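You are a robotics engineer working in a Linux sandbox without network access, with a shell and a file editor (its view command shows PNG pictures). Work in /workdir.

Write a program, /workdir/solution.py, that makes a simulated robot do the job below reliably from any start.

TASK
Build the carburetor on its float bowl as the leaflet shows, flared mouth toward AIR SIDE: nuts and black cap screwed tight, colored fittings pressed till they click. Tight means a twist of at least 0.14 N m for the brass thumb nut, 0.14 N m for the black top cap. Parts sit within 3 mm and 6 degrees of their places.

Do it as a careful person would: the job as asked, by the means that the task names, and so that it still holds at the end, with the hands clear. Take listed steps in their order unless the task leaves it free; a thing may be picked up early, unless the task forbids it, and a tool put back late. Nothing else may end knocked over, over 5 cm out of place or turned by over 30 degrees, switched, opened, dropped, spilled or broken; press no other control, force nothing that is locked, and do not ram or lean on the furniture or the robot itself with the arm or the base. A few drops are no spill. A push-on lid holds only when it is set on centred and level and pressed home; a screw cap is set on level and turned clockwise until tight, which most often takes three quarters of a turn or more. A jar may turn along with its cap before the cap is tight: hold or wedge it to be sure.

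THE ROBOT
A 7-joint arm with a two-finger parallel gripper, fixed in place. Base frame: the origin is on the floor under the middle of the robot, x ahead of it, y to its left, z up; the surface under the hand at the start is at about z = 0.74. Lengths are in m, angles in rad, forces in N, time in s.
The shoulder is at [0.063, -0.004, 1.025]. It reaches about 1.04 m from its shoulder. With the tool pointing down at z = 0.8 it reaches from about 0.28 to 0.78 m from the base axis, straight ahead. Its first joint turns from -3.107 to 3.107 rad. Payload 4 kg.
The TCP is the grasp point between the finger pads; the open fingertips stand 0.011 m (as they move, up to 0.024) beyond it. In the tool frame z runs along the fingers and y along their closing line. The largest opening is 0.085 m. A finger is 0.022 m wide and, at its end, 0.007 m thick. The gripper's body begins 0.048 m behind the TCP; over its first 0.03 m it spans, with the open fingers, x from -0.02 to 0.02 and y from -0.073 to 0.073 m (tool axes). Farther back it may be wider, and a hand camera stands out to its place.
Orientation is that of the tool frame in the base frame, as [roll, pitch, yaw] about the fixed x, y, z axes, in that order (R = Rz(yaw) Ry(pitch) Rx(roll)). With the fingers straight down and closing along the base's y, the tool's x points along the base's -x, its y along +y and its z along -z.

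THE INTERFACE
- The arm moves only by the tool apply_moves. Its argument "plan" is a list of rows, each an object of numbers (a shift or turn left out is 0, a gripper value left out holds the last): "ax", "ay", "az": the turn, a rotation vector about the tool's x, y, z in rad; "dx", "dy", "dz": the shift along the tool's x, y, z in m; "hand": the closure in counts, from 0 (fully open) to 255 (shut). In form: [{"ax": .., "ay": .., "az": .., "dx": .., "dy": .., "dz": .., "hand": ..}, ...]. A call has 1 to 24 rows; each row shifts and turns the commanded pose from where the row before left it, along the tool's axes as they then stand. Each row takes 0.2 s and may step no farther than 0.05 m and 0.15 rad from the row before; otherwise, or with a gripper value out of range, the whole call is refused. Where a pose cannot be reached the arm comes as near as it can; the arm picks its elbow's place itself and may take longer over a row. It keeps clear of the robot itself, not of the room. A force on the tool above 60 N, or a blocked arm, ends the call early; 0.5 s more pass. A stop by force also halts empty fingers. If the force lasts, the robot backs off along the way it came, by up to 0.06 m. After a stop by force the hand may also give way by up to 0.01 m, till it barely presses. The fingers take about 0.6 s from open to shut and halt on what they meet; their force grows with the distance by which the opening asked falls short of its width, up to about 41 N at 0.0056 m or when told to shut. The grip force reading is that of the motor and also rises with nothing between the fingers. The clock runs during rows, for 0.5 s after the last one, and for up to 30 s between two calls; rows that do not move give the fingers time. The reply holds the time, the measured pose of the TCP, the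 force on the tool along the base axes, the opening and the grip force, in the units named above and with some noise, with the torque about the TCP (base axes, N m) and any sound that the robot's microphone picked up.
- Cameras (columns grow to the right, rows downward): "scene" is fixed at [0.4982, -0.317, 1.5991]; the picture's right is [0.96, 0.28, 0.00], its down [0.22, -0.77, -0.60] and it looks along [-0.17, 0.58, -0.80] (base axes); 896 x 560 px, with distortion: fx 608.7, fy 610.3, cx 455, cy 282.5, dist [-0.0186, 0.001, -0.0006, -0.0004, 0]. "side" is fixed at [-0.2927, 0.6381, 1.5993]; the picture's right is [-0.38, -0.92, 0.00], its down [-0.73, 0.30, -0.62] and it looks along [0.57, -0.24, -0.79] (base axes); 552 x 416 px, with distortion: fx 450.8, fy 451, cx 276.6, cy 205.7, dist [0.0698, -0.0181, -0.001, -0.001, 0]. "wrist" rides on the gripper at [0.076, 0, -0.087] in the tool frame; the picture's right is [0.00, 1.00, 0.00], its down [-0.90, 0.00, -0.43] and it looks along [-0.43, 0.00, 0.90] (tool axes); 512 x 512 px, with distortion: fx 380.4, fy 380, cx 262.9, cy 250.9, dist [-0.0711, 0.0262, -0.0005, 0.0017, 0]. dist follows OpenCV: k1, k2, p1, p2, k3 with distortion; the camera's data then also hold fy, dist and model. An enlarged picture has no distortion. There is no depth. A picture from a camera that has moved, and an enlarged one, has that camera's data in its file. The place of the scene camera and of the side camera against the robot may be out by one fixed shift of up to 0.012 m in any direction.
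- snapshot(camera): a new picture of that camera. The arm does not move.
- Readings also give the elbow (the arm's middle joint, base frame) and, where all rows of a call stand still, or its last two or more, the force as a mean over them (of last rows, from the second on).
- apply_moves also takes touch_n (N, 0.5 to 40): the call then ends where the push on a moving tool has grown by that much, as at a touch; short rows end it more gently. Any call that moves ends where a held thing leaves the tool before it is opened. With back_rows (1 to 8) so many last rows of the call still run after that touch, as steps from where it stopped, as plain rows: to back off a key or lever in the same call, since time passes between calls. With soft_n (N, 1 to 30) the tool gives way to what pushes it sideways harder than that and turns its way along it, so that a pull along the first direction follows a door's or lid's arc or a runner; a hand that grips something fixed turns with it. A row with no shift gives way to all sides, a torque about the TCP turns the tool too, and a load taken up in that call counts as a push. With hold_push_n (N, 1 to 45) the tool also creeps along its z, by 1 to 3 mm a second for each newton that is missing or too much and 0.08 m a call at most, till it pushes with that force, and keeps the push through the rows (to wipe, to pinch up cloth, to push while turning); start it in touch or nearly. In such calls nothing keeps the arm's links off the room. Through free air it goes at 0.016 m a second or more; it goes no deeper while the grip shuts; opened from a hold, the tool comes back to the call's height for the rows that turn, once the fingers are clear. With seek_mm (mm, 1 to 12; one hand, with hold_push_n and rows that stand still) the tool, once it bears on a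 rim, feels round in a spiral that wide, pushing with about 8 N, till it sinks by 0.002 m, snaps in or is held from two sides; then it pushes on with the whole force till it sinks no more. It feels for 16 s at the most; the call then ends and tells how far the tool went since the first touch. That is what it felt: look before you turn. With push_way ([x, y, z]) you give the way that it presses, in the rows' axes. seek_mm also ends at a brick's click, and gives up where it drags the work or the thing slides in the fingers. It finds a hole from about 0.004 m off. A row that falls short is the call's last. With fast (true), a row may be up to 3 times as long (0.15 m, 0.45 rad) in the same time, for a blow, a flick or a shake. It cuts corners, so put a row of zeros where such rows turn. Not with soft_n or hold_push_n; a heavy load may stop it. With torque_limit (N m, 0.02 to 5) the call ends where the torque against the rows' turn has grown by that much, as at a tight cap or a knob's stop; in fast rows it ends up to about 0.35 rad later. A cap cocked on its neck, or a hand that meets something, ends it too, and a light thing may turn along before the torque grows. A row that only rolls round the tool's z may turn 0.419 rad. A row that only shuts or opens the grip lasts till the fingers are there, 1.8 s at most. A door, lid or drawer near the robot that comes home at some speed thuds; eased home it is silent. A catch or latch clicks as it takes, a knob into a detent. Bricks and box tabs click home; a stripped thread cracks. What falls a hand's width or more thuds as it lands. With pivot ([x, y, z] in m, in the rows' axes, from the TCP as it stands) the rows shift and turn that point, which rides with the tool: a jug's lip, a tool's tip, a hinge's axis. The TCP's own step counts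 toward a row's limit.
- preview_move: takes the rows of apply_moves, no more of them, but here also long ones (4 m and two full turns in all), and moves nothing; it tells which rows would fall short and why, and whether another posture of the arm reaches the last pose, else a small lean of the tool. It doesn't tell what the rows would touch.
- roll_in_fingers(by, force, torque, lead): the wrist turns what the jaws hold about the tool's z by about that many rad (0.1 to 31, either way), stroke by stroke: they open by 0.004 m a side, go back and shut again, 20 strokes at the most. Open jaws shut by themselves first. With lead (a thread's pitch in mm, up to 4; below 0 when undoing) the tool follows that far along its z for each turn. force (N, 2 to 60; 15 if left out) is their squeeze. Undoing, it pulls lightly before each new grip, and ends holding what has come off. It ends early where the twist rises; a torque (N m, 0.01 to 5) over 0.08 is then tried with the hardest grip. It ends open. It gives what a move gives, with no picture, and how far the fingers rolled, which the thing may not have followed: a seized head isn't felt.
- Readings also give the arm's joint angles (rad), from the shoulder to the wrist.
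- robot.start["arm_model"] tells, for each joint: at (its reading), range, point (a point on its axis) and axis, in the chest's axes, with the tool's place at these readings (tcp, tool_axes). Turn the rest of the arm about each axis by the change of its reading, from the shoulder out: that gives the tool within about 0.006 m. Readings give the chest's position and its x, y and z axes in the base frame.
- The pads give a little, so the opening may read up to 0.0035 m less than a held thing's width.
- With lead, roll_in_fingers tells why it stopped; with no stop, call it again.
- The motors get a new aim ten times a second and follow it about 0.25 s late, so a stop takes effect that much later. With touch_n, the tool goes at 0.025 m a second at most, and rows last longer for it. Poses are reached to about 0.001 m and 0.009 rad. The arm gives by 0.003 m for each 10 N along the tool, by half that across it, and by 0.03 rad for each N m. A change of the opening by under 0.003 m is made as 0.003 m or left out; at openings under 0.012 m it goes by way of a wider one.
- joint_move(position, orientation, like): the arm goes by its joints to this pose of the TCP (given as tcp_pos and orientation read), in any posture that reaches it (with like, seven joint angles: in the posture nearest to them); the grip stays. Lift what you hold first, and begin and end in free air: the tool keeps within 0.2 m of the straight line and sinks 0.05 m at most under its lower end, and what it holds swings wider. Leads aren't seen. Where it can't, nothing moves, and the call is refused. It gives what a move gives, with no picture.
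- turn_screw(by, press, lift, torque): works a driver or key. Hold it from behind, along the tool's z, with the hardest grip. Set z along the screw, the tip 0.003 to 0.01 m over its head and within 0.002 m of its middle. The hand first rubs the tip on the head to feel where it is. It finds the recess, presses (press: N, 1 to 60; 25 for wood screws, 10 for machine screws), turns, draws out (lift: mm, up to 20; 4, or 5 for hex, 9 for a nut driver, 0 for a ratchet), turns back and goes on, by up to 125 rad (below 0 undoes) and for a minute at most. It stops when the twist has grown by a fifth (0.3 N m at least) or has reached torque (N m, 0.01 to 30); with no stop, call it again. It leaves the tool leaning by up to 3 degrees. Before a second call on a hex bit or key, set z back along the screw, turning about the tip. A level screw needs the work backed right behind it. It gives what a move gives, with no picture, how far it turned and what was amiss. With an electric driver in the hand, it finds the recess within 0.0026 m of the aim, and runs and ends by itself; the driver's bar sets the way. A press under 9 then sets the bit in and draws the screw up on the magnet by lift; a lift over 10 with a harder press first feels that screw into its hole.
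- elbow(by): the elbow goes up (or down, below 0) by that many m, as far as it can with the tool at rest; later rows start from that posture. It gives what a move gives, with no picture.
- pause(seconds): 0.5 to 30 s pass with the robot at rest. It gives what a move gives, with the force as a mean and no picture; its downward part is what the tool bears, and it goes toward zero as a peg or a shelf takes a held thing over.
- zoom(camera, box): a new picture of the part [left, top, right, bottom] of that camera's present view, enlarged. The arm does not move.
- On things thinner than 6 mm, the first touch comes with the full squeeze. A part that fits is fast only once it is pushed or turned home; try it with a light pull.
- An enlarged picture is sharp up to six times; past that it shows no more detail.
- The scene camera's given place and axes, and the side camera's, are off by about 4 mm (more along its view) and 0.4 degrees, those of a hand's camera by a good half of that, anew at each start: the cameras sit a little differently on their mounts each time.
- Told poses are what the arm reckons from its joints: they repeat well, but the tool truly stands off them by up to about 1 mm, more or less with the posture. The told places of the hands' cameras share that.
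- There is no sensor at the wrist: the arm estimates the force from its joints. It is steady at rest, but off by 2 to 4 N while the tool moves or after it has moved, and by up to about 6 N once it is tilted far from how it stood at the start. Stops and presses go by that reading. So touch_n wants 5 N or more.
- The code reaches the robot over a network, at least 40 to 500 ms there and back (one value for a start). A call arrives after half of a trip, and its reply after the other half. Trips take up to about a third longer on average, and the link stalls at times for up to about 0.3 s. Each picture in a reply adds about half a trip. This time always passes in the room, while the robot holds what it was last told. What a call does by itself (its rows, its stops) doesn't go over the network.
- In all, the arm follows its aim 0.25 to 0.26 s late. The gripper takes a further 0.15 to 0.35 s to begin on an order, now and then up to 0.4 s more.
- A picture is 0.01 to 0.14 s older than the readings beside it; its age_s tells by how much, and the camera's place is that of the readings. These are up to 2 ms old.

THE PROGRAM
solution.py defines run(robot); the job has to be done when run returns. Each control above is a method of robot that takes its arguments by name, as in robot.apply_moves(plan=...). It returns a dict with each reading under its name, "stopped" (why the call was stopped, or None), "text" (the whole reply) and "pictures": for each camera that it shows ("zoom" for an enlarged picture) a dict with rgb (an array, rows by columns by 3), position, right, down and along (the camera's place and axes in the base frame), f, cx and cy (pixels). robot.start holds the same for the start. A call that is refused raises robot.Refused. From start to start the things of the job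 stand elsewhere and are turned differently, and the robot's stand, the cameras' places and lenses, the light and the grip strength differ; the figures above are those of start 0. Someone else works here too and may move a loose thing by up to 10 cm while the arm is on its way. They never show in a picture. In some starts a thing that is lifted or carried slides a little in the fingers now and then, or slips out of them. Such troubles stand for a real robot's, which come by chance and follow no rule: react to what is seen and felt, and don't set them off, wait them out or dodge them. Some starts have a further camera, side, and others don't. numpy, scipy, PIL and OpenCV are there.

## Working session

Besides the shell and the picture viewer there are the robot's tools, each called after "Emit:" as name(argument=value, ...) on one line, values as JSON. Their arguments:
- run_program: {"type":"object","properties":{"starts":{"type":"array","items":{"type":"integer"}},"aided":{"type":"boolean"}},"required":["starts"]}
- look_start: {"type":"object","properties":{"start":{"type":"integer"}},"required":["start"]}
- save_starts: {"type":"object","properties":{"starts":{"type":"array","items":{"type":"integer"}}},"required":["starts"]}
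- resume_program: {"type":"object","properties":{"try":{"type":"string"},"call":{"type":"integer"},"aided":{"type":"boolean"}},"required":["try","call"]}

Start 0 reads:
time: 0.0
tcp_pos: [0.3443, 0.281, 1.0875]
orientation: [-3.141, 0.0, 3.141]
ft_force: [0.0, 0.0, 0.0]
torque: [0.0, 0.0, 0.0]
gripper_width: 0.0851
grasp_force: 0.1
joint angles: [0.681, 0.215, -0.122, 1.484, 0.026, 1.445, 2.339]
elbow: [0.132, 0.052, 1.4359]
chest position: [0.0002, -0.0001, 1.0247]
chest axes: [[1.0, 0.0, 0.0], [0.0, 1.0, 0.0], [0.0, 0.0, 1.0]]
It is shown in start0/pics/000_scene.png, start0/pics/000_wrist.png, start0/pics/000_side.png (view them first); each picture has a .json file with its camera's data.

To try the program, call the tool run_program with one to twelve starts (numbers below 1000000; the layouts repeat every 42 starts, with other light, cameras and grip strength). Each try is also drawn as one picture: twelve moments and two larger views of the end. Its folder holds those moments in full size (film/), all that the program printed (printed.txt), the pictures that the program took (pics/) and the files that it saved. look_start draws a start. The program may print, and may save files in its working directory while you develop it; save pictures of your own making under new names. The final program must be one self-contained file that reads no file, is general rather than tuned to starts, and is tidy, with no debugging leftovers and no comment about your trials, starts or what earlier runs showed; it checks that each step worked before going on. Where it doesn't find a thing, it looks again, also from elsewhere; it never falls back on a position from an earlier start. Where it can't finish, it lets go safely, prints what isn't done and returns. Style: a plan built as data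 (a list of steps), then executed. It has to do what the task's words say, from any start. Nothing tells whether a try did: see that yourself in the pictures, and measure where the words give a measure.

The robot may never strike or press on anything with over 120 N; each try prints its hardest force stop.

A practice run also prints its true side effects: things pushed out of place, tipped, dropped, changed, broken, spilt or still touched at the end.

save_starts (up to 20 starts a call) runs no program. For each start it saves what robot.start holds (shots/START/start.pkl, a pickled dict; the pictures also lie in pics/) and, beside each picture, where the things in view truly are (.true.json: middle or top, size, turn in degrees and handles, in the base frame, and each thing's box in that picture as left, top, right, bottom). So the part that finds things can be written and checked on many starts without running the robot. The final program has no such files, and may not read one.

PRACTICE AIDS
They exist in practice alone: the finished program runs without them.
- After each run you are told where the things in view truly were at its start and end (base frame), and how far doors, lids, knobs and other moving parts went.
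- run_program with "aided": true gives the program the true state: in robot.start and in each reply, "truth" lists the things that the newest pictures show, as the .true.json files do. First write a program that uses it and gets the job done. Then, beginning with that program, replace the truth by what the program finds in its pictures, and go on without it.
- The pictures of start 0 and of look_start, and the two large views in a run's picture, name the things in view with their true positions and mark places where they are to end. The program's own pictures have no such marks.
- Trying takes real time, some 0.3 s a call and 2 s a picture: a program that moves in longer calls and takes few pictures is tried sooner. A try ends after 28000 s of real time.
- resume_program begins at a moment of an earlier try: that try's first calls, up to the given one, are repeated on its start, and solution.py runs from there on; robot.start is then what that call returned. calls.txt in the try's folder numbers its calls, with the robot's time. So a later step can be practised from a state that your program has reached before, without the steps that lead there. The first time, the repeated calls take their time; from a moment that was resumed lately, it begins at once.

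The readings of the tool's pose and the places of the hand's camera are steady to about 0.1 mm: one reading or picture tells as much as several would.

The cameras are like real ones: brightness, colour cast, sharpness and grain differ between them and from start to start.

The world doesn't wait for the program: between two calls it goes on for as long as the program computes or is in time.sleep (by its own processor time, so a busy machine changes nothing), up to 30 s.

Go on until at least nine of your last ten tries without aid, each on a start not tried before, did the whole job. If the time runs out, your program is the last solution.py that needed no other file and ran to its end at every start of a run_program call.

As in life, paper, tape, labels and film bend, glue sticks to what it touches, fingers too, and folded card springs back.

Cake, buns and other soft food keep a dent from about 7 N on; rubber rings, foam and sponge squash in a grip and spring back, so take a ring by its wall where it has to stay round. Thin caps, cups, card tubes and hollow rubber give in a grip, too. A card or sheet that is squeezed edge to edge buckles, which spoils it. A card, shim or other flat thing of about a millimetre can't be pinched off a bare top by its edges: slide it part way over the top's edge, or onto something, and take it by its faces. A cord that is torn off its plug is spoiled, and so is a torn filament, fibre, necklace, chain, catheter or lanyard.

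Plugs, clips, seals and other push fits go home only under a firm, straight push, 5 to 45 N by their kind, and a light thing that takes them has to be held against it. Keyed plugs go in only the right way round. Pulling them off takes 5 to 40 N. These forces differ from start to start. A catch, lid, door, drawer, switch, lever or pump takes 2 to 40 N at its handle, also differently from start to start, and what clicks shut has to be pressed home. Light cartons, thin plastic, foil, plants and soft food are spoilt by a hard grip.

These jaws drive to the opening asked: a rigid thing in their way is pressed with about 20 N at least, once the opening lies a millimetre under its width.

```bash
cd /workdir; ls -laR . | head -50; for f in start0/pics/*.json; do echo $f; cat $f; echo; done; nproc; free -g; python3 -c "import cv2, numpy, scipy; print(cv2.__version__, numpy.__version__, scipy.__version__)"; python3 --version
```

```text
.:
total 16
drwxr-xr-x  4 agent agent 4096 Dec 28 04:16 .
drwxr-xr-x 22 root  root  4096 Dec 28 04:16 ..
drwxr-xr-x  2 agent agent 4096 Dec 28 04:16 pics
drwxr-xr-x  3 agent agent 4096 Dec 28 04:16 start0

./pics:
total 8
drwxr-xr-x 2 agent agent 4096 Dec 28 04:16 .
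drwxr-xr-x 4 agent agent 4096 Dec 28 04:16 ..

./start0:
total 12
drwxr-xr-x 3 agent agent 4096 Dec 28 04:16 .
drwxr-xr-x 4 agent agent 4096 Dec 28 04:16 ..
drwxr-xr-x 2 agent agent 4096 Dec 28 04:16 pics

./start0/pics:
total 1632
drwxr-xr-x 2 agent agent   4096 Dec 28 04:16 .
drwxr-xr-x 3 agent agent   4096 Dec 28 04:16 ..
-rw-r--r-- 1 agent agent    276 Jan  1  1970 000_scene.json
-rw-r--r-- 1 agent agent 851252 Jan  1  1970 000_scene.png
-rw-r--r-- 1 agent agent    277 Jan  1  1970 000_side.json
-rw-r--r-- 1 agent agent 422856 Jan  1  1970 000_side.png
-rw-r--r-- 1 agent agent    276 Jan  1  1970 000_wrist.json
-rw-r--r-- 1 agent agent 371839 Jan  1  1970 000_wrist.png
start0/pics/000_scene.json
{"position": [0.4982, -0.317, 1.5991], "right": [0.9605, 0.2783, 0.0], "down": [0.2229, -0.7692, -0.5988], "along": [-0.1667, 0.5752, -0.8009], "f": 608.7, "cx": 455.0, "cy": 282.5, "fy": 610.3, "dist": [-0.0186, 0.001, -0.0006, -0.0004, 0], "model": "radial", "age_s": 0.058}
start0/pics/000_side.json
{"position": [-0.2927, 0.6381, 1.5993], "right": [-0.3802, -0.9249, 0.0], "down": [-0.7269, 0.2988, -0.6183], "along": [0.5718, -0.2351, -0.786], "f": 450.8, "cx": 276.6, "cy": 205.7, "fy": 451.0, "dist": [0.0698, -0.0181, -0.001, -0.001, 0], "model": "radial", "age_s": 0.094}
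start0/pics/000_wrist.json
{"position": [0.2683, 0.2812, 1.1736], "right": [0.0006, 1.0, -0.0005], "down": [0.9024, -0.0004, 0.4309], "along": [0.4309, -0.0008, -0.9024], "f": 380.4, "cx": 262.9, "cy": 250.9, "fy": 380.0, "dist": [-0.0711, 0.0262, -0.0005, 0.0017, 0], "model": "radial", "age_s": 0.018}
2
               total        used        free      shared  buff/cache   available
Mem:               3           0           3           0           0           3
Swap:              0           0           0
4.12.0 2.3.5 1.16.1
Python 3.13.15
```

View /workdir/start0/pics/000_scene.png

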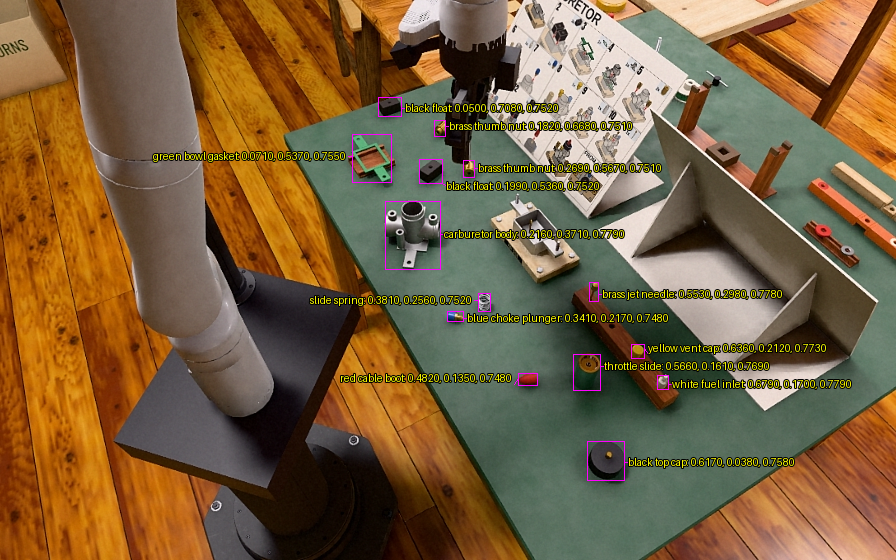

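View /workdir/start0/pics/000_wrist.png

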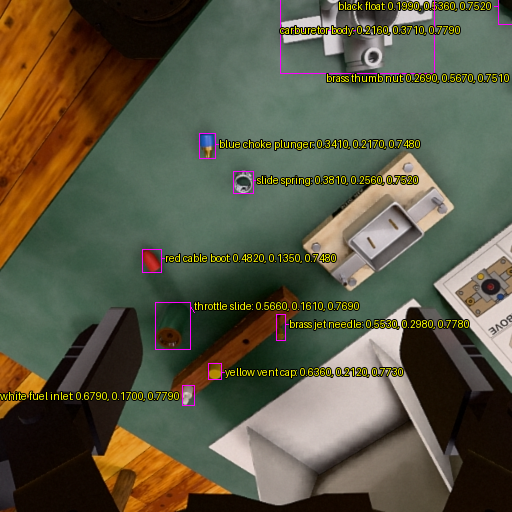

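View /workdir/start0/pics/000_side.png

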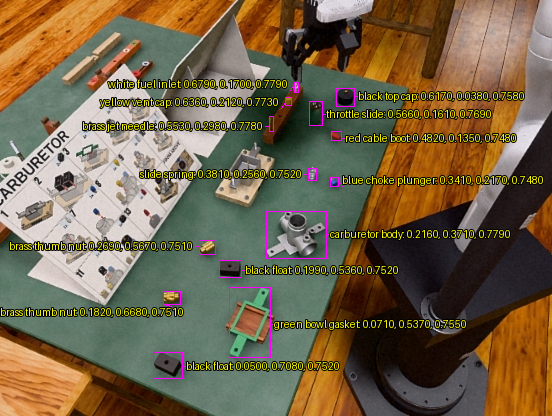

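Emit:
save_starts(starts=[0,1,2,3,4,5,6,7,8,9,10,11,12,13,14,15,16,17,18,19])

```text
shots/0: start.pkl, pics/000_scene.true.json, pics/000_wrist.true.json, pics/000_side.true.json
shots/1: start.pkl, pics/000_scene.true.json, pics/000_wrist.true.json, pics/000_side.true.json
shots/2: start.pkl, pics/000_scene.true.json, pics/000_wrist.true.json, pics/000_side.true.json
shots/3: start.pkl, pics/000_scene.true.json, pics/000_wrist.true.json, pics/000_side.true.json
shots/4: start.pkl, pics/000_scene.true.json, pics/000_wrist.true.json, pics/000_side.true.json
shots/5: start.pkl, pics/000_scene.true.json, pics/000_wrist.true.json, pics/000_side.true.json
shots/6: start.pkl, pics/000_scene.true.json, pics/000_wrist.true.json, pics/000_side.true.json
shots/7: start.pkl, pics/000_scene.true.json, pics/000_wrist.true.json, pics/000_side.true.json
shots/8: start.pkl, pics/000_scene.true.json, pics/000_wrist.true.json, pics/000_side.true.json
shots/9: start.pkl, pics/000_scene.true.json, pics/000_wrist.true.json, pics/000_side.true.json
shots/10: start.pkl, pics/000_scene.true.json, pics/000_wrist.true.json, pics/000_side.true.json
shots/11: start.pkl, pics/000_scene.true.json, pics/000_wrist.true.json, pics/000_side.true.json
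shots/12: start.pkl, pics/000_scene.true.json, pics/000_wrist.true.json, pics/000_side.true.json
shots/13: start.pkl, pics/000_scene.true.json, pics/000_wrist.true.json, pics/000_side.true.json
shots/14: start.pkl, pics/000_scene.true.json, pics/000_wrist.true.json, pics/000_side.true.json
shots/15: start.pkl, pics/000_scene.true.json, pics/000_wrist.true.json, pics/000_side.true.json
shots/16: start.pkl, pics/000_scene.true.json, pics/000_wrist.true.json, pics/000_side.true.json
shots/17: start.pkl, pics/000_scene.true.json, pics/000_wrist.true.json, pics/000_side.true.json
shots/18: start.pkl, pics/000_scene.true.json, pics/000_wrist.true.json, pics/000_side.true.json
shots/19: start.pkl, pics/000_scene.true.json, pics/000_wrist.true.json, pics/000_side.true.json
```

Emit:
look_start(start=1)

```text
time: 0.0
tcp_pos: [0.3357, 0.2553, 1.0789]
orientation: [3.14, 0.0, -3.14]
ft_force: [0.0, 0.0, 0.0]
torque: [0.0, 0.0, 0.0]
gripper_width: 0.0851
grasp_force: 0.1
joint angles: [0.637, 0.161, -0.126, 1.58, 0.019, 1.401, 2.379]
elbow: [0.116, 0.0349, 1.4399]
chest position: [0.0001, -0.0001, 1.0248]
chest axes: [[1.0, 0.0002, 0.0], [-0.0002, 1.0, 0.0], [0.0, 0.0, 1.0]]
pictures: runs/002_start1/pics/000_scene.png, runs/002_start1/pics/000_wrist.png, runs/002_start1/pics/000_side.png
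```

```bash
cd /workdir; cat shots/0/pics/000_scene.true.json; echo; python3 -c "
import pickle
d=pickle.load(open('shots/0/start.pkl','rb'))
for k,v in d.items():
    if k=='pictures':
        for c,p in v.items(): print(c,{a:(b.shape if a=='rgb' else b) for a,b in p.items()})
    else: print(k,v)
"
```

```text
{"time_s": 0.0, "things": [{"name": "black float", "centre": [0.199, 0.536, 0.752], "size": [0.024, 0.042, 0.024], "yaw": -26.0, "tilt": 0, "foot_top_z": [0.74, 0.764], "box": [419, 159, 442, 183]}, {"name": "black float", "centre": [0.05, 0.708, 0.752], "size": [0.024, 0.042, 0.024], "yaw": -46.0, "tilt": 0, "foot_top_z": [0.74, 0.764], "box": [378, 97, 401, 116]}, {"name": "green bowl gasket", "centre": [0.071, 0.537, 0.755], "size": [0.15, 0.056, 0.003], "yaw": -45.0, "tilt": 0, "foot_top_z": [0.754, 0.757], "box": [352, 134, 391, 182]}, {"name": "carburetor body", "centre": [0.216, 0.371, 0.779], "size": [0.15, 0.096, 0.078], "yaw": -81.0, "tilt": 0, "foot_top_z": [0.74, 0.818], "box": [385, 201, 440, 269]}, {"name": "throttle slide", "centre": [0.566, 0.161, 0.769], "size": [0.032, 0.032, 0.058], "yaw": 58.0, "tilt": 0, "foot_top_z": [0.74, 0.798], "box": [573, 354, 600, 390]}, {"name": "brass jet needle", "centre": [0.553, 0.298, 0.778], "size": [0.01, 0.01, 0.066], "yaw": -45.0, "tilt": 2, "foot_top_z": [0.745, 0.811], "box": [589, 282, 598, 301]}, {"name": "slide spring", "centre": [0.381, 0.256, 0.752], "size": [0.021, 0.021, 0.024], "yaw": 115.0, "tilt": 0, "foot_top_z": [0.74, 0.764], "box": [478, 293, 490, 311]}, {"name": "brass thumb nut", "centre": [0.269, 0.567, 0.751], "size": [0.022, 0.022, 0.03], "yaw": 107.0, "tilt": 90, "foot_top_z": [0.74, 0.762], "box": [463, 160, 474, 177]}, {"name": "brass thumb nut", "centre": [0.182, 0.668, 0.751], "size":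 [0.022, 0.022, 0.03], "yaw": -107.0, "tilt": 90, "foot_top_z": [0.74, 0.762], "box": [434, 120, 445, 136]}, {"name": "black top cap", "centre": [0.617, 0.038, 0.758], "size": [0.048, 0.048, 0.036], "yaw": -176.0, "tilt": 0, "foot_top_z": [0.74, 0.775], "box": [587, 441, 624, 480]}, {"name": "red cable boot", "centre": [0.482, 0.135, 0.748], "size": [0.016, 0.016, 0.027], "yaw": -155.0, "tilt": 90, "foot_top_z": [0.74, 0.756], "box": [518, 373, 537, 385]}, {"name": "blue choke plunger", "centre": [0.341, 0.217, 0.748], "size": [0.016, 0.016, 0.026], "yaw": -100.0, "tilt": 92, "foot_top_z": [0.738, 0.757], "box": [447, 311, 463, 321]}, {"name": "yellow vent cap", "centre": [0.636, 0.212, 0.773], "size": [0.017, 0.017, 0.025], "yaw": -45.0, "tilt": 0, "foot_top_z": [0.761, 0.786], "box": [631, 344, 644, 358]}, {"name": "white fuel inlet", "centre": [0.679, 0.17, 0.779], "size": [0.014, 0.014, 0.036], "yaw": -45.0, "tilt": 0, "foot_top_z": [0.761, 0.797], "box": [657, 375, 668, 389]}]}
stopped None
text time: 0.0
tcp_pos: [0.3443, 0.281, 1.0875]
orientation: [-3.141, 0.0, 3.141]
ft_force: [0.0, 0.0, 0.0]
torque: [0.0, 0.0, 0.0]
gripper_width: 0.0851
grasp_force: 0.1
joint angles: [0.681, 0.215, -0.122, 1.484, 0.026, 1.445, 2.339]
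elbow: [0.132, 0.052, 1.4359]
chest position: [0.0002, -0.0001, 1.0247]
chest axes: [[1.0, 0.0, 0.0], [0.0, 1.0, 0.0], [0.0, 0.0, 1.0]]
time 0.0
tcp_pos [0.3443, 0.281, 1.0875]
orientation [-3.141, 0.0, 3.141]
ft_force [0.0, 0.0, 0.0]
torque [0.0, 0.0, 0.0]
gripper_width 0.0851
grasp_force 0.1
joint angles [0.681, 0.215, -0.122, 1.484, 0.026, 1.445, 2.339]
elbow [0.132, 0.052, 1.4359]
chest position [0.0002, -0.0001, 1.0247]
chest axes [[1.0, 0.0, 0.0], [0.0, 1.0, 0.0], [0.0, 0.0, 1.0]]
scene {'position': array([ 0.4982, -0.317 ,  1.5991]), 'right': array([0.9605, 0.2783, 0.    ]), 'down': array([ 0.2229, -0.7692, -0.5988]), 'along': array([-0.1667,  0.5752, -0.8009]), 'f': 608.7, 'cx': 455.0, 'cy': 282.5, 'fy': 610.3, 'dist': array([-0.0186,  0.001 , -0.0006, -0.0004,  0.    ]), 'model': 'radial', 'age_s': 0.058, 'rgb': (560, 896, 3)}
wrist {'position': array([0.2683, 0.2812, 1.1736]), 'right': array([ 6.e-04,  1.e+00, -5.e-04]), 'down': array([ 9.024e-01, -4.000e-04,  4.309e-01]), 'along': array([ 4.309e-01, -8.000e-04, -9.024e-01]), 'f': 380.4, 'cx': 262.9, 'cy': 250.9, 'fy': 380.0, 'dist': array([-0.0711,  0.0262, -0.0005,  0.0017,  0.    ]), 'model': 'radial', 'age_s': 0.018, 'rgb': (512, 512, 3)}
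side {'position': array([-0.2927,  0.6381,  1.5993]), 'right': array([-0.3802, -0.9249,  0.    ]), 'down': array([-0.7269,  0.2988, -0.6183]), 'along': array([ 0.5718, -0.2351, -0.786 ]), 'f': 450.8, 'cx': 276.6, 'cy': 205.7, 'fy': 451.0, 'dist': array([ 0.0698, -0.0181, -0.001 , -0.001 ,  0.    ]), 'model': 'radial', 'age_s': 0.094, 'rgb': (416, 552, 3)}
arm_model {'at': [0.67998, 0.2145, -0.12287, 1.48353, 0.0267, 1.44461, 2.33839], 'range': [[-3.05433, 3.05433], [-2.19911, 2.19911], [-3.05433, 3.05433], [0.03491, 2.53073], [-3.05433, 3.05433], [-2.04204, 2.04204], [-3.05433, 3.05433]], 'point': [[0.06, 0.0, -0.1284], [0.0634, -0.0042, 0.0], [0.1022, 0.019, 0.2056], [0.1325, 0.0516, 0.4113], [0.2715, 0.2049, 0.3853], [0.3443, 0.2806, 0.3721], [0.3443, 0.2808, 0.2046]], 'axis': [[0.0, 0.0, 1.0], [-0.6287, 0.7776, 0.0], [-0.1655, -0.1338, -0.9771], [-0.7172, 0.6964, 0.0261], [-0.6888, -0.714, 0.1253], [-0.7197, 0.6943, -0.0004], [-0.0007, -0.0002, 1.0]], 'slides': [False, False, False, False, False, False, False], 'tcp': [0.3444, 0.2808, 0.0626], 'tool_axes': [[-1.0, -0.0002, -0.0007], [-0.0002, 1.0, 0.0002], [0.0007, 0.0002, -1.0]]}
```

View /workdir/runs/002_start1/pics/000_scene.png

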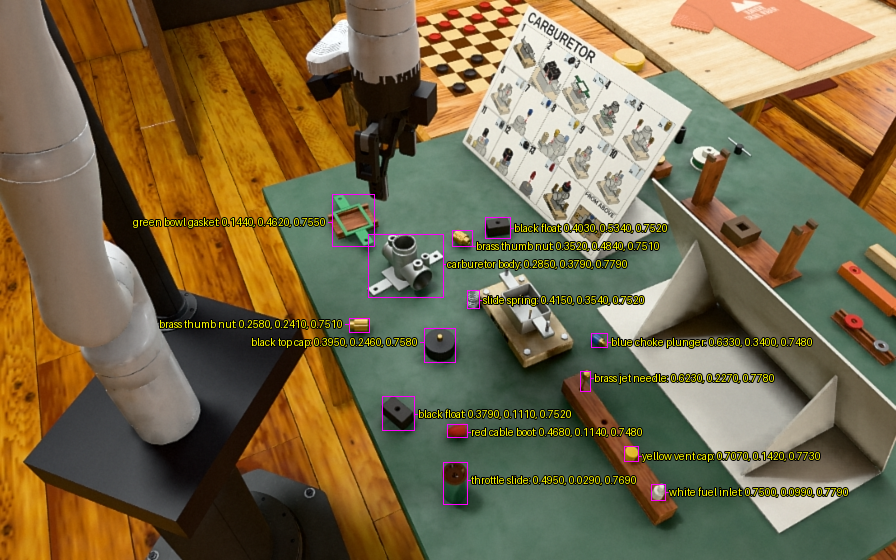

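Emit:
save_starts(starts=[20,21,22,23,24,25,26,27,28,29])

```text
shots/20: start.pkl, pics/000_scene.true.json, pics/000_wrist.true.json, pics/000_side.true.json
shots/21: start.pkl, pics/000_scene.true.json, pics/000_wrist.true.json, pics/000_side.true.json
shots/22: start.pkl, pics/000_scene.true.json, pics/000_wrist.true.json, pics/000_side.true.json
shots/23: start.pkl, pics/000_scene.true.json, pics/000_wrist.true.json, pics/000_side.true.json
shots/24: start.pkl, pics/000_scene.true.json, pics/000_wrist.true.json, pics/000_side.true.json
shots/25: start.pkl, pics/000_scene.true.json, pics/000_wrist.true.json, pics/000_side.true.json
shots/26: start.pkl, pics/000_scene.true.json, pics/000_wrist.true.json, pics/000_side.true.json
shots/27: start.pkl, pics/000_scene.true.json, pics/000_wrist.true.json, pics/000_side.true.json
shots/28: start.pkl, pics/000_scene.true.json, pics/000_wrist.true.json, pics/000_side.true.json
shots/29: start.pkl, pics/000_scene.true.json, pics/000_wrist.true.json, pics/000_side.true.json
```

```bash
cd /workdir; cat > solution.py <<'EOF'
import numpy as np
def run(robot):
    print([a for a in dir(robot) if not a.startswith('_')])
    print(robot.start.get('truth'))
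    for box in ([450,0,700,250],[490,0,600,110],[460,70,570,180],[550,40,660,150],[590,80,700,190],[520,120,630,230],[480,260,590,370],[350,190,460,300],[560,360,690,530]):
        r=robot.zoom(camera='scene',box=box)
        p=r['pictures']['zoom']
        print({a:(b.shape if a=='rgb' else b) for a,b in p.items()})
    print(r['text'])
EOF
```

```text
(no output)
```

Emit:
run_program(starts=[1], aided=true)

```text
start 1: the program ran to its end; ended at 1 s after 9 calls; force stops 0; side effects: none; picture: runs/004_start1/film.png
truly, at the start (base frame, m): black float middle [0.403, 0.534, 0.752], turned 122.0 degrees; black float middle [0.379, 0.111, 0.752], turned -113.0 degrees; green bowl gasket middle [0.144, 0.462, 0.755], turned -43.0 degrees; carburetor body middle [0.285, 0.379, 0.779], turned 57.0 degrees; throttle slide middle [0.495, 0.029, 0.769], turned 47.0 degrees; brass jet needle middle [0.623, 0.227, 0.778], turned -45.0 degrees; slide spring middle [0.415, 0.354, 0.752], turned -129.0 degrees; brass thumb nut middle [0.258, 0.241, 0.751], turned -161.0 degrees; brass thumb nut middle [0.352, 0.484, 0.751], turned -21.0 degrees; black top cap middle [0.395, 0.246, 0.758], turned -68.0 degrees; red cable boot middle [0.468, 0.114, 0.748], turned -150.0 degrees; blue choke plunger middle [0.633, 0.34, 0.748], turned 76.0 degrees; yellow vent cap middle [0.707, 0.142, 0.773], turned -45.0 degrees; white fuel inlet middle [0.75, 0.099, 0.779], turned -45.0 degrees
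truly, at the end (base frame, m): black float middle [0.403, 0.534, 0.752], turned 122.0 degrees; black float middle [0.379, 0.111, 0.752], turned -113.0 degrees; green bowl gasket middle [0.144, 0.462, 0.755], turned -43.0 degrees; carburetor body middle [0.285, 0.379, 0.779], turned 57.0 degrees; throttle slide middle [0.495, 0.029, 0.769], turned 47.0 degrees; brass jet needle middle [0.623, 0.227, 0.778], turned -45.0 degrees; slide spring middle [0.415, 0.354, 0.752], turned -129.0 degrees; brass thumb nut middle [0.258, 0.241, 0.751], turned -161.0 degrees; brass thumb nut middle [0.352, 0.484, 0.751], turned -21.0 degrees; black top cap middle [0.395, 0.246, 0.758], turned -68.0 degrees; red cable boot middle [0.468, 0.114, 0.748], turned -150.0 degrees; blue choke plunger middle [0.633, 0.34, 0.748], turned 76.0 degrees; yellow vent cap middle [0.707, 0.142, 0.773], turned -45.0 degrees; white fuel inlet middle [0.75, 0.099, 0.779], turned -45.0 degrees
 fuel inlet', 'centre': [0.75, 0.099, 0.779], 'size': [0.014, 0.014, 0.036], 'yaw': -45.0, 'tilt': 0, 'foot_top_z': [0.761, 0.797]}]
{'position': array([ 0.6102, -0.3275,  1.5883]), 'right': array([0.9455, 0.3256, 0.    ]), 'down': array([ 0.2421, -0.7031, -0.6686]), 'along': array([-0.2177,  0.6322, -0.7436]), 'f': 1477.9, 'cx': 176.8, 'cy': 636.0, 'age_s': 0.127, 'rgb': (563, 896, 3)}
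{'position': array([ 0.6102, -0.3275,  1.5883]), 'right': array([0.9455, 0.3256, 0.    ]), 'down': array([ 0.2421, -0.7031, -0.6686]), 'along': array([-0.2177,  0.6322, -0.7436]), 'f': 3350.6, 'cx': -12.1, 'cy': 1439.8, 'age_s': 0.103, 'rgb': (563, 896, 3)}
{'position': array([ 0.6102, -0.3275,  1.5883]), 'right': array([0.9455, 0.3256, 0.    ]), 'down': array([ 0.2421, -0.7031, -0.6686]), 'along': array([-0.2177,  0.6322, -0.7436]), 'f': 3365.8, 'cx': 140.1, 'cy': 1086.2, 'age_s': 0.126, 'rgb': (563, 896, 3)}
{'position': array([ 0.6102, -0.3275,  1.5883]), 'right': array([0.9455, 0.3256, 0.    ]), 'down': array([ 0.2421, -0.7031, -0.6686]), 'along': array([-0.2177,  0.6322, -0.7436]), 'f': 3353.2, 'cx': -318.9, 'cy': 1236.9, 'age_s': 0.102, 'rgb': (563, 896, 3)}
{'position': array([ 0.6102, -0.3275,  1.5883]), 'right': array([0.9455, 0.3256, 0.    ]), 'down': array([ 0.2421, -0.7031, -0.6686]), 'along': array([-0.2177,  0.6322, -0.7436]), 'f': 3358.2, 'cx': -524.7, 'cy': 1034.5, 'age_s': 0.069, 'rgb': (563, 896, 3)}
{'position': array([ 0.6102, -0.3275,  1.5883]), 'right': array([0.9455, 0.3256, 0.    ]), 'down': array([ 0.2421, -0.7031, -0.6686]), 'along': array([-0.2177,  0.6322, -0.7436]), 'f': 3368.2, 'cx': -167.5, 'cy': 830.9, 'age_s': 0.102, 'rgb': (563, 896, 3)}
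{'position': array([ 0.6102, -0.3275,  1.5883]), 'right': array([0.9455, 0.3256, 0.    ]), 'down': array([ 0.2421, -0.7031, -0.6686]), 'along': array([-0.2177,  0.6322, -0.7436]), 'f': 3373.4, 'cx': 37.3, 'cy': 115.0, 'age_s': 0.068, 'rgb': (563, 896, 3)}
{'position': array([ 0.6102, -0.3275,  1.5883]), 'right': array([0.9455, 0.3256, 0.    ]), 'down': array([ 0.2421, -0.7031, -0.6686]), 'along': array([-0.2177,  0.6322, -0.7436]), 'f': 3375.8, 'cx': 704.3, 'cy': 473.3, 'age_s': 0.101, 'rgb': (563, 896, 3)}
{'position': array([ 0.6102, -0.3275,  1.5883]), 'right': array([0.9455, 0.3256, 0.    ]), 'down': array([ 0.2421, -0.7031, -0.6686]), 'along': array([-0.2177,  0.6322, -0.7436]), 'f': 2168.0, 'cx': -114.7, 'cy': -255.2, 'age_s': 0.067, 'rgb': (563, 896, 3)}
3.29 times; it has an f, cx and cy of its own
```

```bash
cd /workdir; ls -R runs/004_start1; head -c 1500 runs/004_start1/printed.txt; cat runs/004_start1/calls.txt
```

```text
runs/004_start1:
calls.txt
film
film.png
pics
printed.txt
solution.py

runs/004_start1/film:
00_0s.png
01_0s.png
02_0s.png
03_0s.png
04_0s.png
05_0s.png
06_1s.png
07_1s.png
08_1s.png
09_1s.png
10_1s.png
11_1s.png

runs/004_start1/pics:
000_scene.json
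000_scene.png
000_side.json
000_side.png
000_wrist.json
000_wrist.png
001_zoom.json
001_zoom.png
002_zoom.json
002_zoom.png
003_zoom.json
003_zoom.png
004_zoom.json
004_zoom.png
005_zoom.json
005_zoom.png
006_zoom.json
006_zoom.png
007_zoom.json
007_zoom.png
008_zoom.json
008_zoom.png
009_zoom.json
009_zoom.png
['Refused', 'start']
[{'name': 'black float', 'centre': [0.403, 0.534, 0.752], 'size': [0.024, 0.042, 0.024], 'yaw': 122.0, 'tilt': 0, 'foot_top_z': [0.74, 0.764]}, {'name': 'black float', 'centre': [0.379, 0.111, 0.752], 'size': [0.024, 0.042, 0.024], 'yaw': -113.0, 'tilt': 0, 'foot_top_z': [0.74, 0.764]}, {'name': 'green bowl gasket', 'centre': [0.144, 0.462, 0.755], 'size': [0.15, 0.056, 0.003], 'yaw': -43.0, 'tilt': 0, 'foot_top_z': [0.754, 0.757]}, {'name': 'carburetor body', 'centre': [0.285, 0.379, 0.779], 'size': [0.15, 0.096, 0.078], 'yaw': 57.0, 'tilt': 0, 'foot_top_z': [0.74, 0.818]}, {'name': 'throttle slide', 'centre': [0.495, 0.029, 0.769], 'size': [0.032, 0.032, 0.058], 'yaw': 47.0, 'tilt': 0, 'foot_top_z': [0.74, 0.798]}, {'name': 'brass jet needle', 'centre': [0.623, 0.227, 0.778], 'size': [0.01, 0.01, 0.066], 'yaw': -45.0, 'tilt': 2, 'foot_top_z': [0.745, 0.811]}, {'name': 'slide spring', 'centre': [0.415, 0.354, 0.752], 'size': [0.021, 0.021, 0.024], 'yaw': -129.0, 'tilt': 0, 'foot_top_z': [0.74, 0.764]}, {'name': 'brass thumb nut', 'centre': [0.258, 0.241, 0.751], 'size': [0.022, 0.022, 0.03], 'yaw': -161.0, 'tilt': 90, 'foot_top_z': [0.74, 0.762]}, {'name': 'brass thumb nut', 'centre': [0.352, 0.484, 0.751], 'size': [0.022, 0.022, 0.03], 'yaw': -21.0, 'tilt': 90, 'foot_top_z': [0.74, 0.762]}, {'name': 'black top cap', 'centre': [0.395, 0.246, 0.758], 'size': [0.048, 0.048, 0.036], 'yaw': -68.0, 'tilt': 0, 'foot_top_z': [0.74, 0.775]}, {'name':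 'red cable 1 0.1 s zoom
2 0.2 s zoom
3 0.3 s zoom
4 0.4 s zoom
5 0.5 s zoom
6 0.6 s zoom
7 0.7 s zoom
8 0.8 s zoom
9 0.9 s zoom
```

View /workdir/runs/004_start1/pics/001_zoom.png

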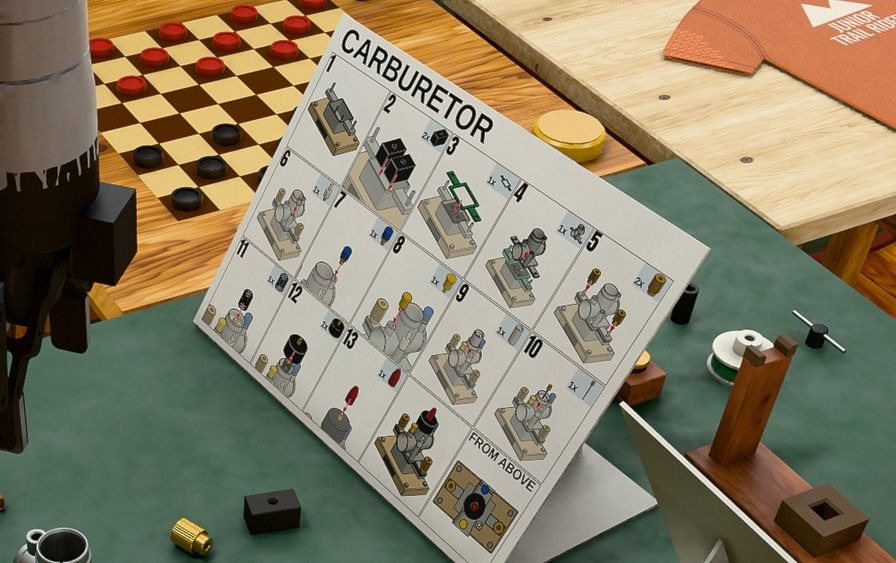

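View /workdir/runs/004_start1/pics/007_zoom.png

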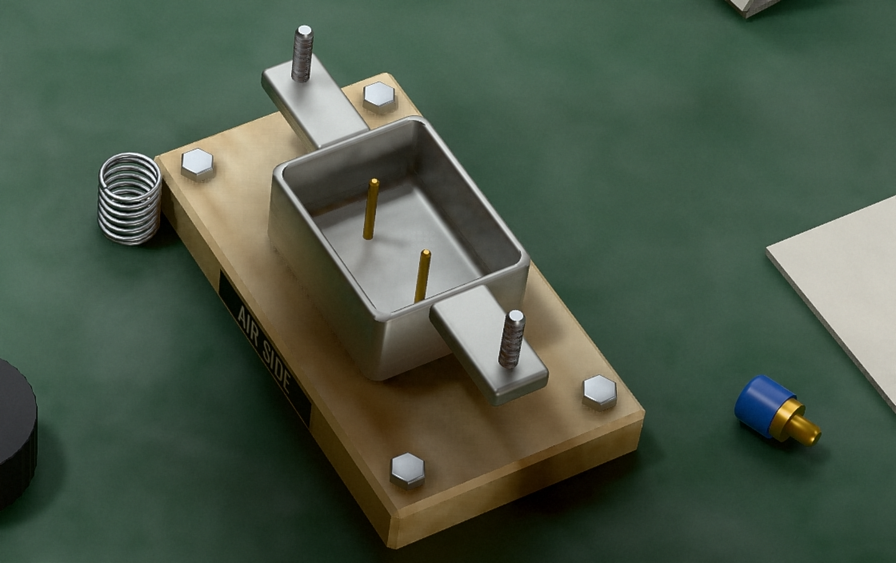

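View /workdir/runs/004_start1/pics/008_zoom.png

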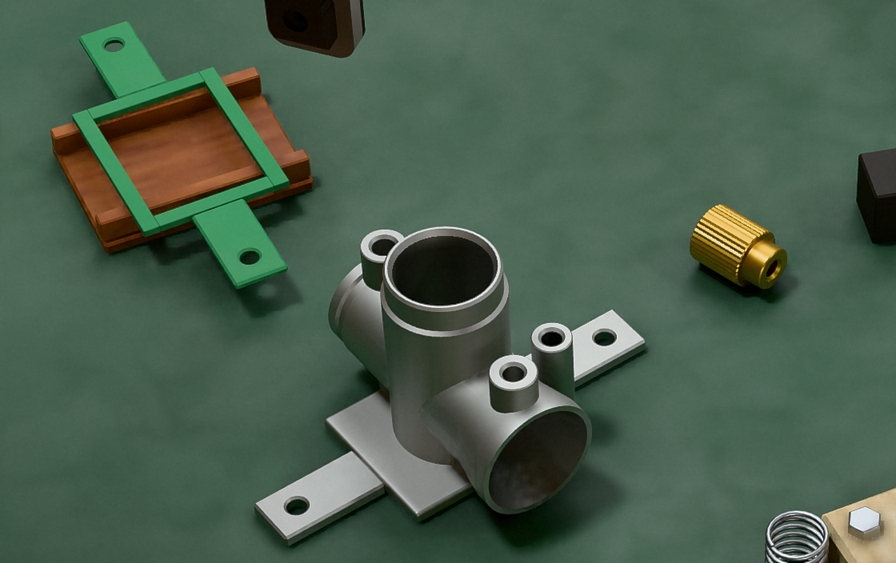

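View /workdir/runs/004_start1/film.png

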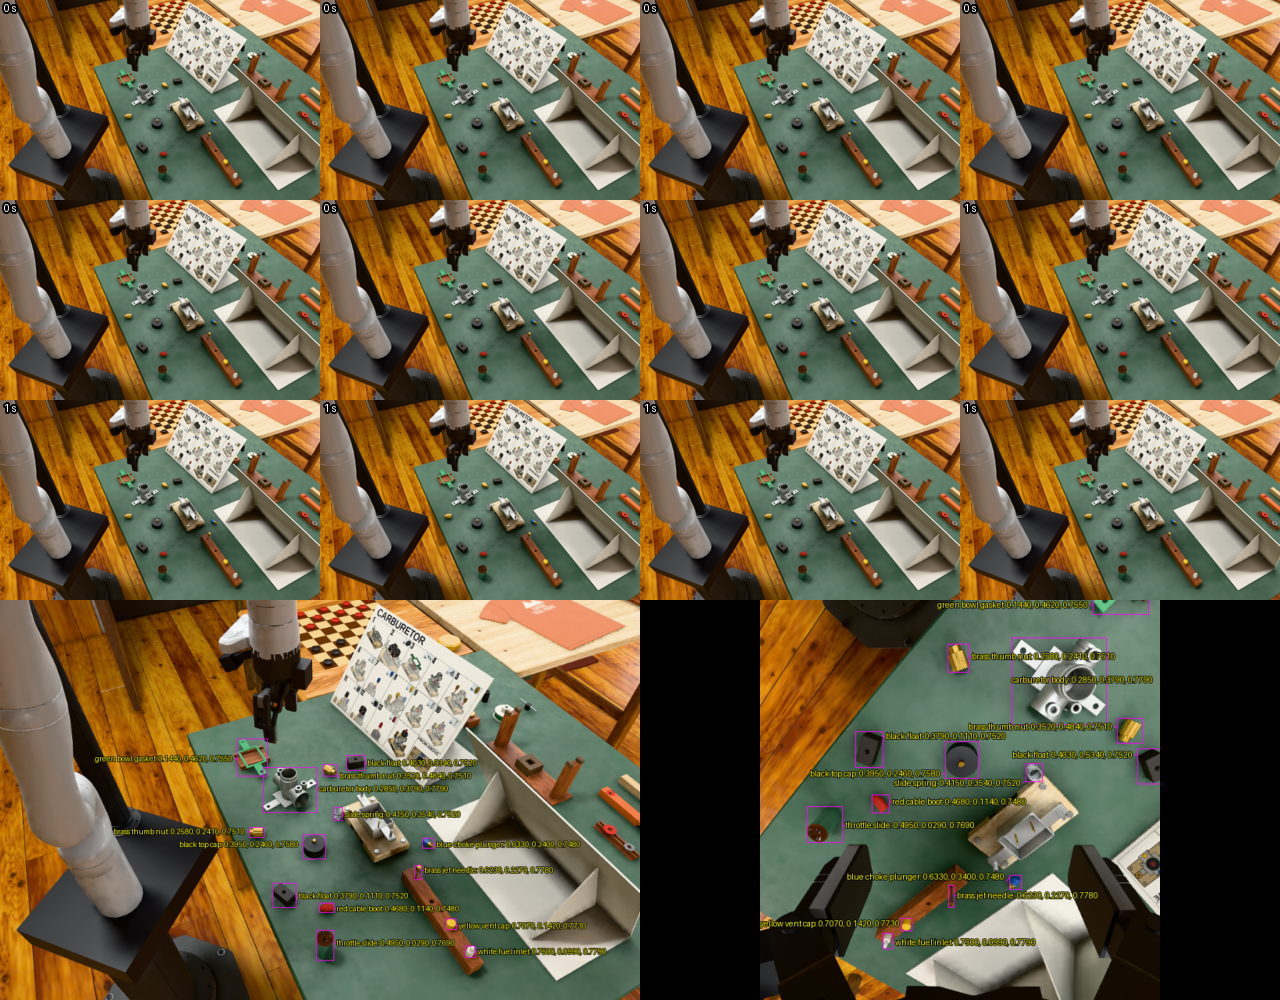

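```bash
cd /workdir; mkdir -p dev; cat > dev/sheet.py <<'EOF'
import pickle, json, numpy as np, cv2, sys
ims=[]
for s in range(30):
    d=pickle.load(open(f'shots/{s}/start.pkl','rb'))
    im=d['pictures']['scene']['rgb'][:,:,::-1].copy()
    cv2.putText(im,str(s),(10,40),0,1.3,(255,255,255),3)
    ims.append(cv2.resize(im,(597,373),interpolation=cv2.INTER_AREA))
    print(s,d['tcp_pos'],d['orientation'],list(d['pictures']),d['pictures']['scene']['position'],d['pictures']['scene']['f'],d['pictures']['wrist']['f'],d['chest position'],d['pictures']['scene']['rgb'].shape,d['pictures']['wrist']['rgb'].shape)
for k in range(3):
    sub=ims[k*12:(k+1)*12]
    while len(sub)%3: sub.append(sub[0]*0)
    cv2.imwrite(f'dev/sheet{k}.png',np.vstack([np.hstack(sub[i:i+3]) for i in range(0,len(sub),3)]))
EOF
python3 dev/sheet.py
python3 - <<'EOF'
import json,collections
D=collections.defaultdict(list)
for s in range(30):
    th={}
    import glob
    best=[]
    for f in glob.glob(f'/workdir/shots/{s}/pics/*.true.json'):
        for t in json.load(open(f))['things']:
            th[(t['name'],tuple(t['centre']))]=t
    print(s,len(th),end='; ')
    for t in th.values(): D[t['name']].append((s,t['centre'],t['yaw'],t['tilt'],tuple(t['size'])))
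print()
for k,v in D.items():
    print(k,collections.Counter((x[3],x[1][2],x[4]) for x in v).most_common())
EOF
```

```text
0 [0.3443, 0.281, 1.0875] [-3.141, 0.0, 3.141] ['scene', 'wrist', 'side'] [ 0.4982 -0.317   1.5991] 608.7 380.4 [0.0002, -0.0001, 1.0247] (560, 896, 3) (512, 512, 3)
1 [0.3357, 0.2553, 1.0789] [3.14, 0.0, -3.14] ['scene', 'wrist', 'side'] [ 0.6102 -0.3275  1.5883] 658.1 380.4 [0.0001, -0.0001, 1.0248] (560, 896, 3) (512, 512, 3)
2 [0.4839, -0.0312, 1.0754] [-3.141, 0.0, -3.141] ['scene', 'wrist', 'side'] [-0.309   0.3184  1.6592] 643.9 380.4 [-0.0001, 0.0001, 1.0249] (560, 896, 3) (512, 512, 3)
3 [0.4807, 0.0335, 1.054] [-3.141, 0.0, -3.141] ['scene', 'wrist', 'side'] [ 0.8662 -0.3206  1.3869] 646.3 380.4 [0.0, -0.0001, 1.0246] (560, 896, 3) (512, 512, 3)
4 [0.315, 0.3426, 1.0429] [-3.141, 0.002, -3.136] ['scene', 'wrist', 'side'] [ 0.7662 -0.3758  1.3921] 656.2 380.4 [-0.0, 0.0001, 1.0248] (560, 896, 3) (512, 512, 3)
5 [0.2149, -0.3092, 1.1058] [3.141, 0.002, 3.138] ['scene', 'wrist', 'side'] [-0.3374  0.6657  1.6909] 746.1 380.4 [0.0002, -0.0, 1.0248] (560, 896, 3) (512, 512, 3)
6 [0.4426, 0.1241, 1.0367] [-3.14, 0.0, -3.14] ['scene', 'wrist', 'side'] [-0.1934  0.5185  1.5813] 639.8 380.4 [-0.0, -0.0, 1.0245] (560, 896, 3) (512, 512, 3)
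7 [0.2223, 0.3027, 1.1087] [-3.14, 0.0, -3.14] ['scene', 'wrist', 'side'] [ 0.6681 -0.4791  1.869 ] 746.1 380.4 [0.0002, 0.0002, 1.0249] (560, 896, 3) (512, 512, 3)
8 [0.3615, 0.2841, 1.0934] [3.141, 0.002, -3.14] ['scene', 'wrist', 'side'] [ 0.544  -0.3322  1.4865] 651.3 380.4 [-0.0003, -0.0, 1.0249] (560, 896, 3) (512, 512, 3)
9 [0.4587, 0.0327, 1.0894] [-3.141, 0.002, 3.141] ['scene', 'wrist', 'side'] [-0.3957  0.573   1.5944] 647.9 380.4 [0.0001, -0.0001, 1.0249] (560, 896, 3) (512, 512, 3)
10 [0.2859, 0.36, 1.1003] [3.142, 0.0, -3.14] ['scene', 'wrist', 'side'] [ 0.5248 -0.3161  1.6369] 573.6 380.4 [-0.0001, -0.0001, 1.0246] (560, 896, 3) (512, 512, 3)
11 [0.4265, 0.0649, 1.0867] [-3.14, 0.002, -3.141] ['scene', 'wrist', 'side'] [-0.379   0.5621  1.5845] 669.9 380.4 [0.0, 0.0, 1.0248] (560, 896, 3) (512, 512, 3)
12 [0.4712, 0.0131, 1.0439] [-3.141, 0.002, 3.14] ['scene', 'wrist', 'side'] [ 0.7786 -0.5661  1.4405] 672.7 380.4 [0.0001, 0.0, 1.0248] (560, 896, 3) (512, 512, 3)
13 [0.4859, -0.2087, 1.033] [-3.142, 0.0, -3.142] ['scene', 'wrist', 'side'] [-0.3689  0.4386  1.4903] 689.9 380.4 [0.0001, 0.0001, 1.0247] (560, 896, 3) (512, 512, 3)
14 [0.2493, 0.3859, 1.0676] [-3.141, 0.0, -3.14] ['scene', 'wrist', 'side'] [ 0.4334 -0.3334  1.5449] 641.8 380.4 [0.0002, -0.0001, 1.0248] (560, 896, 3) (512, 512, 3)
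15 [0.459, -0.0305, 1.0851] [-3.142, 0.002, 3.142] ['scene', 'wrist', 'side'] [-0.3236  0.9644  1.9096] 737.9 380.4 [0.0001, 0.0, 1.0248] (560, 896, 3) (512, 512, 3)
16 [0.2581, 0.3689, 1.0981] [-3.142, 0.0, -3.141] ['scene', 'wrist', 'side'] [ 0.5128 -0.2669  1.7008] 523.7 380.4 [0.0, -0.0, 1.0248] (560, 896, 3) (512, 512, 3)
17 [0.4366, -0.1378, 1.0963] [-3.141, 0.0, -3.142] ['scene', 'wrist', 'side'] [-0.0351 -0.6598  1.5081] 740.3 380.4 [0.0001, 0.0, 1.0248] (560, 896, 3) (512, 512, 3)
18 [0.5234, 0.1474, 1.0968] [3.141, 0.0, 3.141] ['scene', 'wrist', 'side'] [-0.2325  0.7001  1.5673] 611.5 380.4 [0.0002, -0.0001, 1.0248] (560, 896, 3) (512, 512, 3)
19 [0.4265, -0.1738, 1.106] [-3.139, 0.002, -3.142] ['scene', 'wrist', 'side'] [ 0.0811 -0.9153  1.413 ] 587.5 380.4 [0.0001, -0.0, 1.0247] (560, 896, 3) (512, 512, 3)
20 [0.3306, 0.3183, 1.0416] [-3.142, 0.0, -3.14] ['scene', 'wrist', 'side'] [ 0.6318 -0.3181  1.6315] 625.8 380.4 [-0.0001, -0.0001, 1.0248] (560, 896, 3) (512, 512, 3)
21 [0.3496, -0.2824, 1.0319] [3.142, 0.0, 3.141] ['scene', 'wrist', 'side'] [-0.1505  0.7448  1.8294] 746.1 380.4 [0.0, -0.0002, 1.0247] (560, 896, 3) (512, 512, 3)
22 [0.3504, 0.3462, 1.0687] [3.14, 0.0, 3.141] ['scene', 'wrist', 'side'] [ 0.6978 -0.4421  1.5182] 697.5 380.4 [-0.0001, -0.0001, 1.0247] (560, 896, 3) (512, 512, 3)
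23 [0.1226, 0.3561, 1.0932] [-3.141, 0.0, -3.142] ['scene', 'wrist', 'side'] [ 0.5696 -0.3142  1.5205] 723.9 380.4 [0.0001, -0.0, 1.0249] (560, 896, 3) (512, 512, 3)
24 [0.241, -0.2893, 1.1096] [-3.141, -0.002, -3.141] ['scene', 'wrist', 'side'] [-0.0291  0.472   1.6285] 729.6 380.4 [0.0002, -0.0001, 1.025] (560, 896, 3) (512, 512, 3)
25 [0.5434, 0.0066, 1.015] [-3.142, 0.0, -3.14] ['scene', 'wrist', 'side'] [-0.305   0.3915  1.4018] 632.4 380.4 [0.0, -0.0, 1.0248] (560, 896, 3) (512, 512, 3)
26 [0.4576, -0.0515, 1.0613] [3.14, 0.002, 3.142] ['scene', 'wrist', 'side'] [ 1.0135 -0.6008  1.606 ] 746.1 380.4 [-0.0, -0.0001, 1.0249] (560, 896, 3) (512, 512, 3)
27 [0.4212, 0.1832, 1.1113] [-3.142, -0.002, 3.14] ['scene', 'wrist', 'side'] [-0.1895  0.4389  1.641 ] 639.5 380.4 [0.0001, 0.0001, 1.0247] (560, 896, 3) (512, 512, 3)
28 [0.4597, -0.0116, 1.1149] [3.141, 0.002, 3.142] ['scene', 'wrist', 'side'] [-0.1505  0.3918  1.6829] 701.2 380.4 [0.0003, 0.0001, 1.0247] (560, 896, 3) (512, 512, 3)
29 [0.3055, 0.3438, 1.0609] [3.141, 0.0, 3.141] ['scene', 'wrist', 'side'] [ 0.0454 -0.5745  1.4658] 592.7 380.4 [0.0, -0.0001, 1.0248] (560, 896, 3) (512, 512, 3)
0 14; 1 14; 2 14; 3 14; 4 14; 5 14; 6 14; 7 14; 8 14; 9 14; 10 14; 11 14; 12 14; 13 14; 14 14; 15 14; 16 14; 17 14; 18 14; 19 14; 20 14; 21 14; 22 14; 23 14; 24 14; 25 14; 26 14; 27 14; 28 14; 29 14; 
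black float [((0, 0.752, (0.024, 0.042, 0.024)), 60)]
green bowl gasket [((0, 0.755, (0.15, 0.056, 0.003)), 30)]
carburetor body [((0, 0.779, (0.15, 0.096, 0.078)), 30)]
throttle slide [((0, 0.769, (0.032, 0.032, 0.058)), 30)]
brass jet needle [((2, 0.778, (0.01, 0.01, 0.066)), 30)]
slide spring [((0, 0.752, (0.021, 0.021, 0.024)), 30)]
brass thumb nut [((90, 0.751, (0.022, 0.022, 0.03)), 60)]
black top cap [((0, 0.758, (0.048, 0.048, 0.036)), 30)]
red cable boot [((90, 0.748, (0.016, 0.016, 0.027)), 30)]
blue choke plunger [((92, 0.748, (0.016, 0.016, 0.026)), 30)]
yellow vent cap [((0, 0.773, (0.017, 0.017, 0.025)), 30)]
white fuel inlet [((0, 0.779, (0.014, 0.014, 0.036)), 30)]
```

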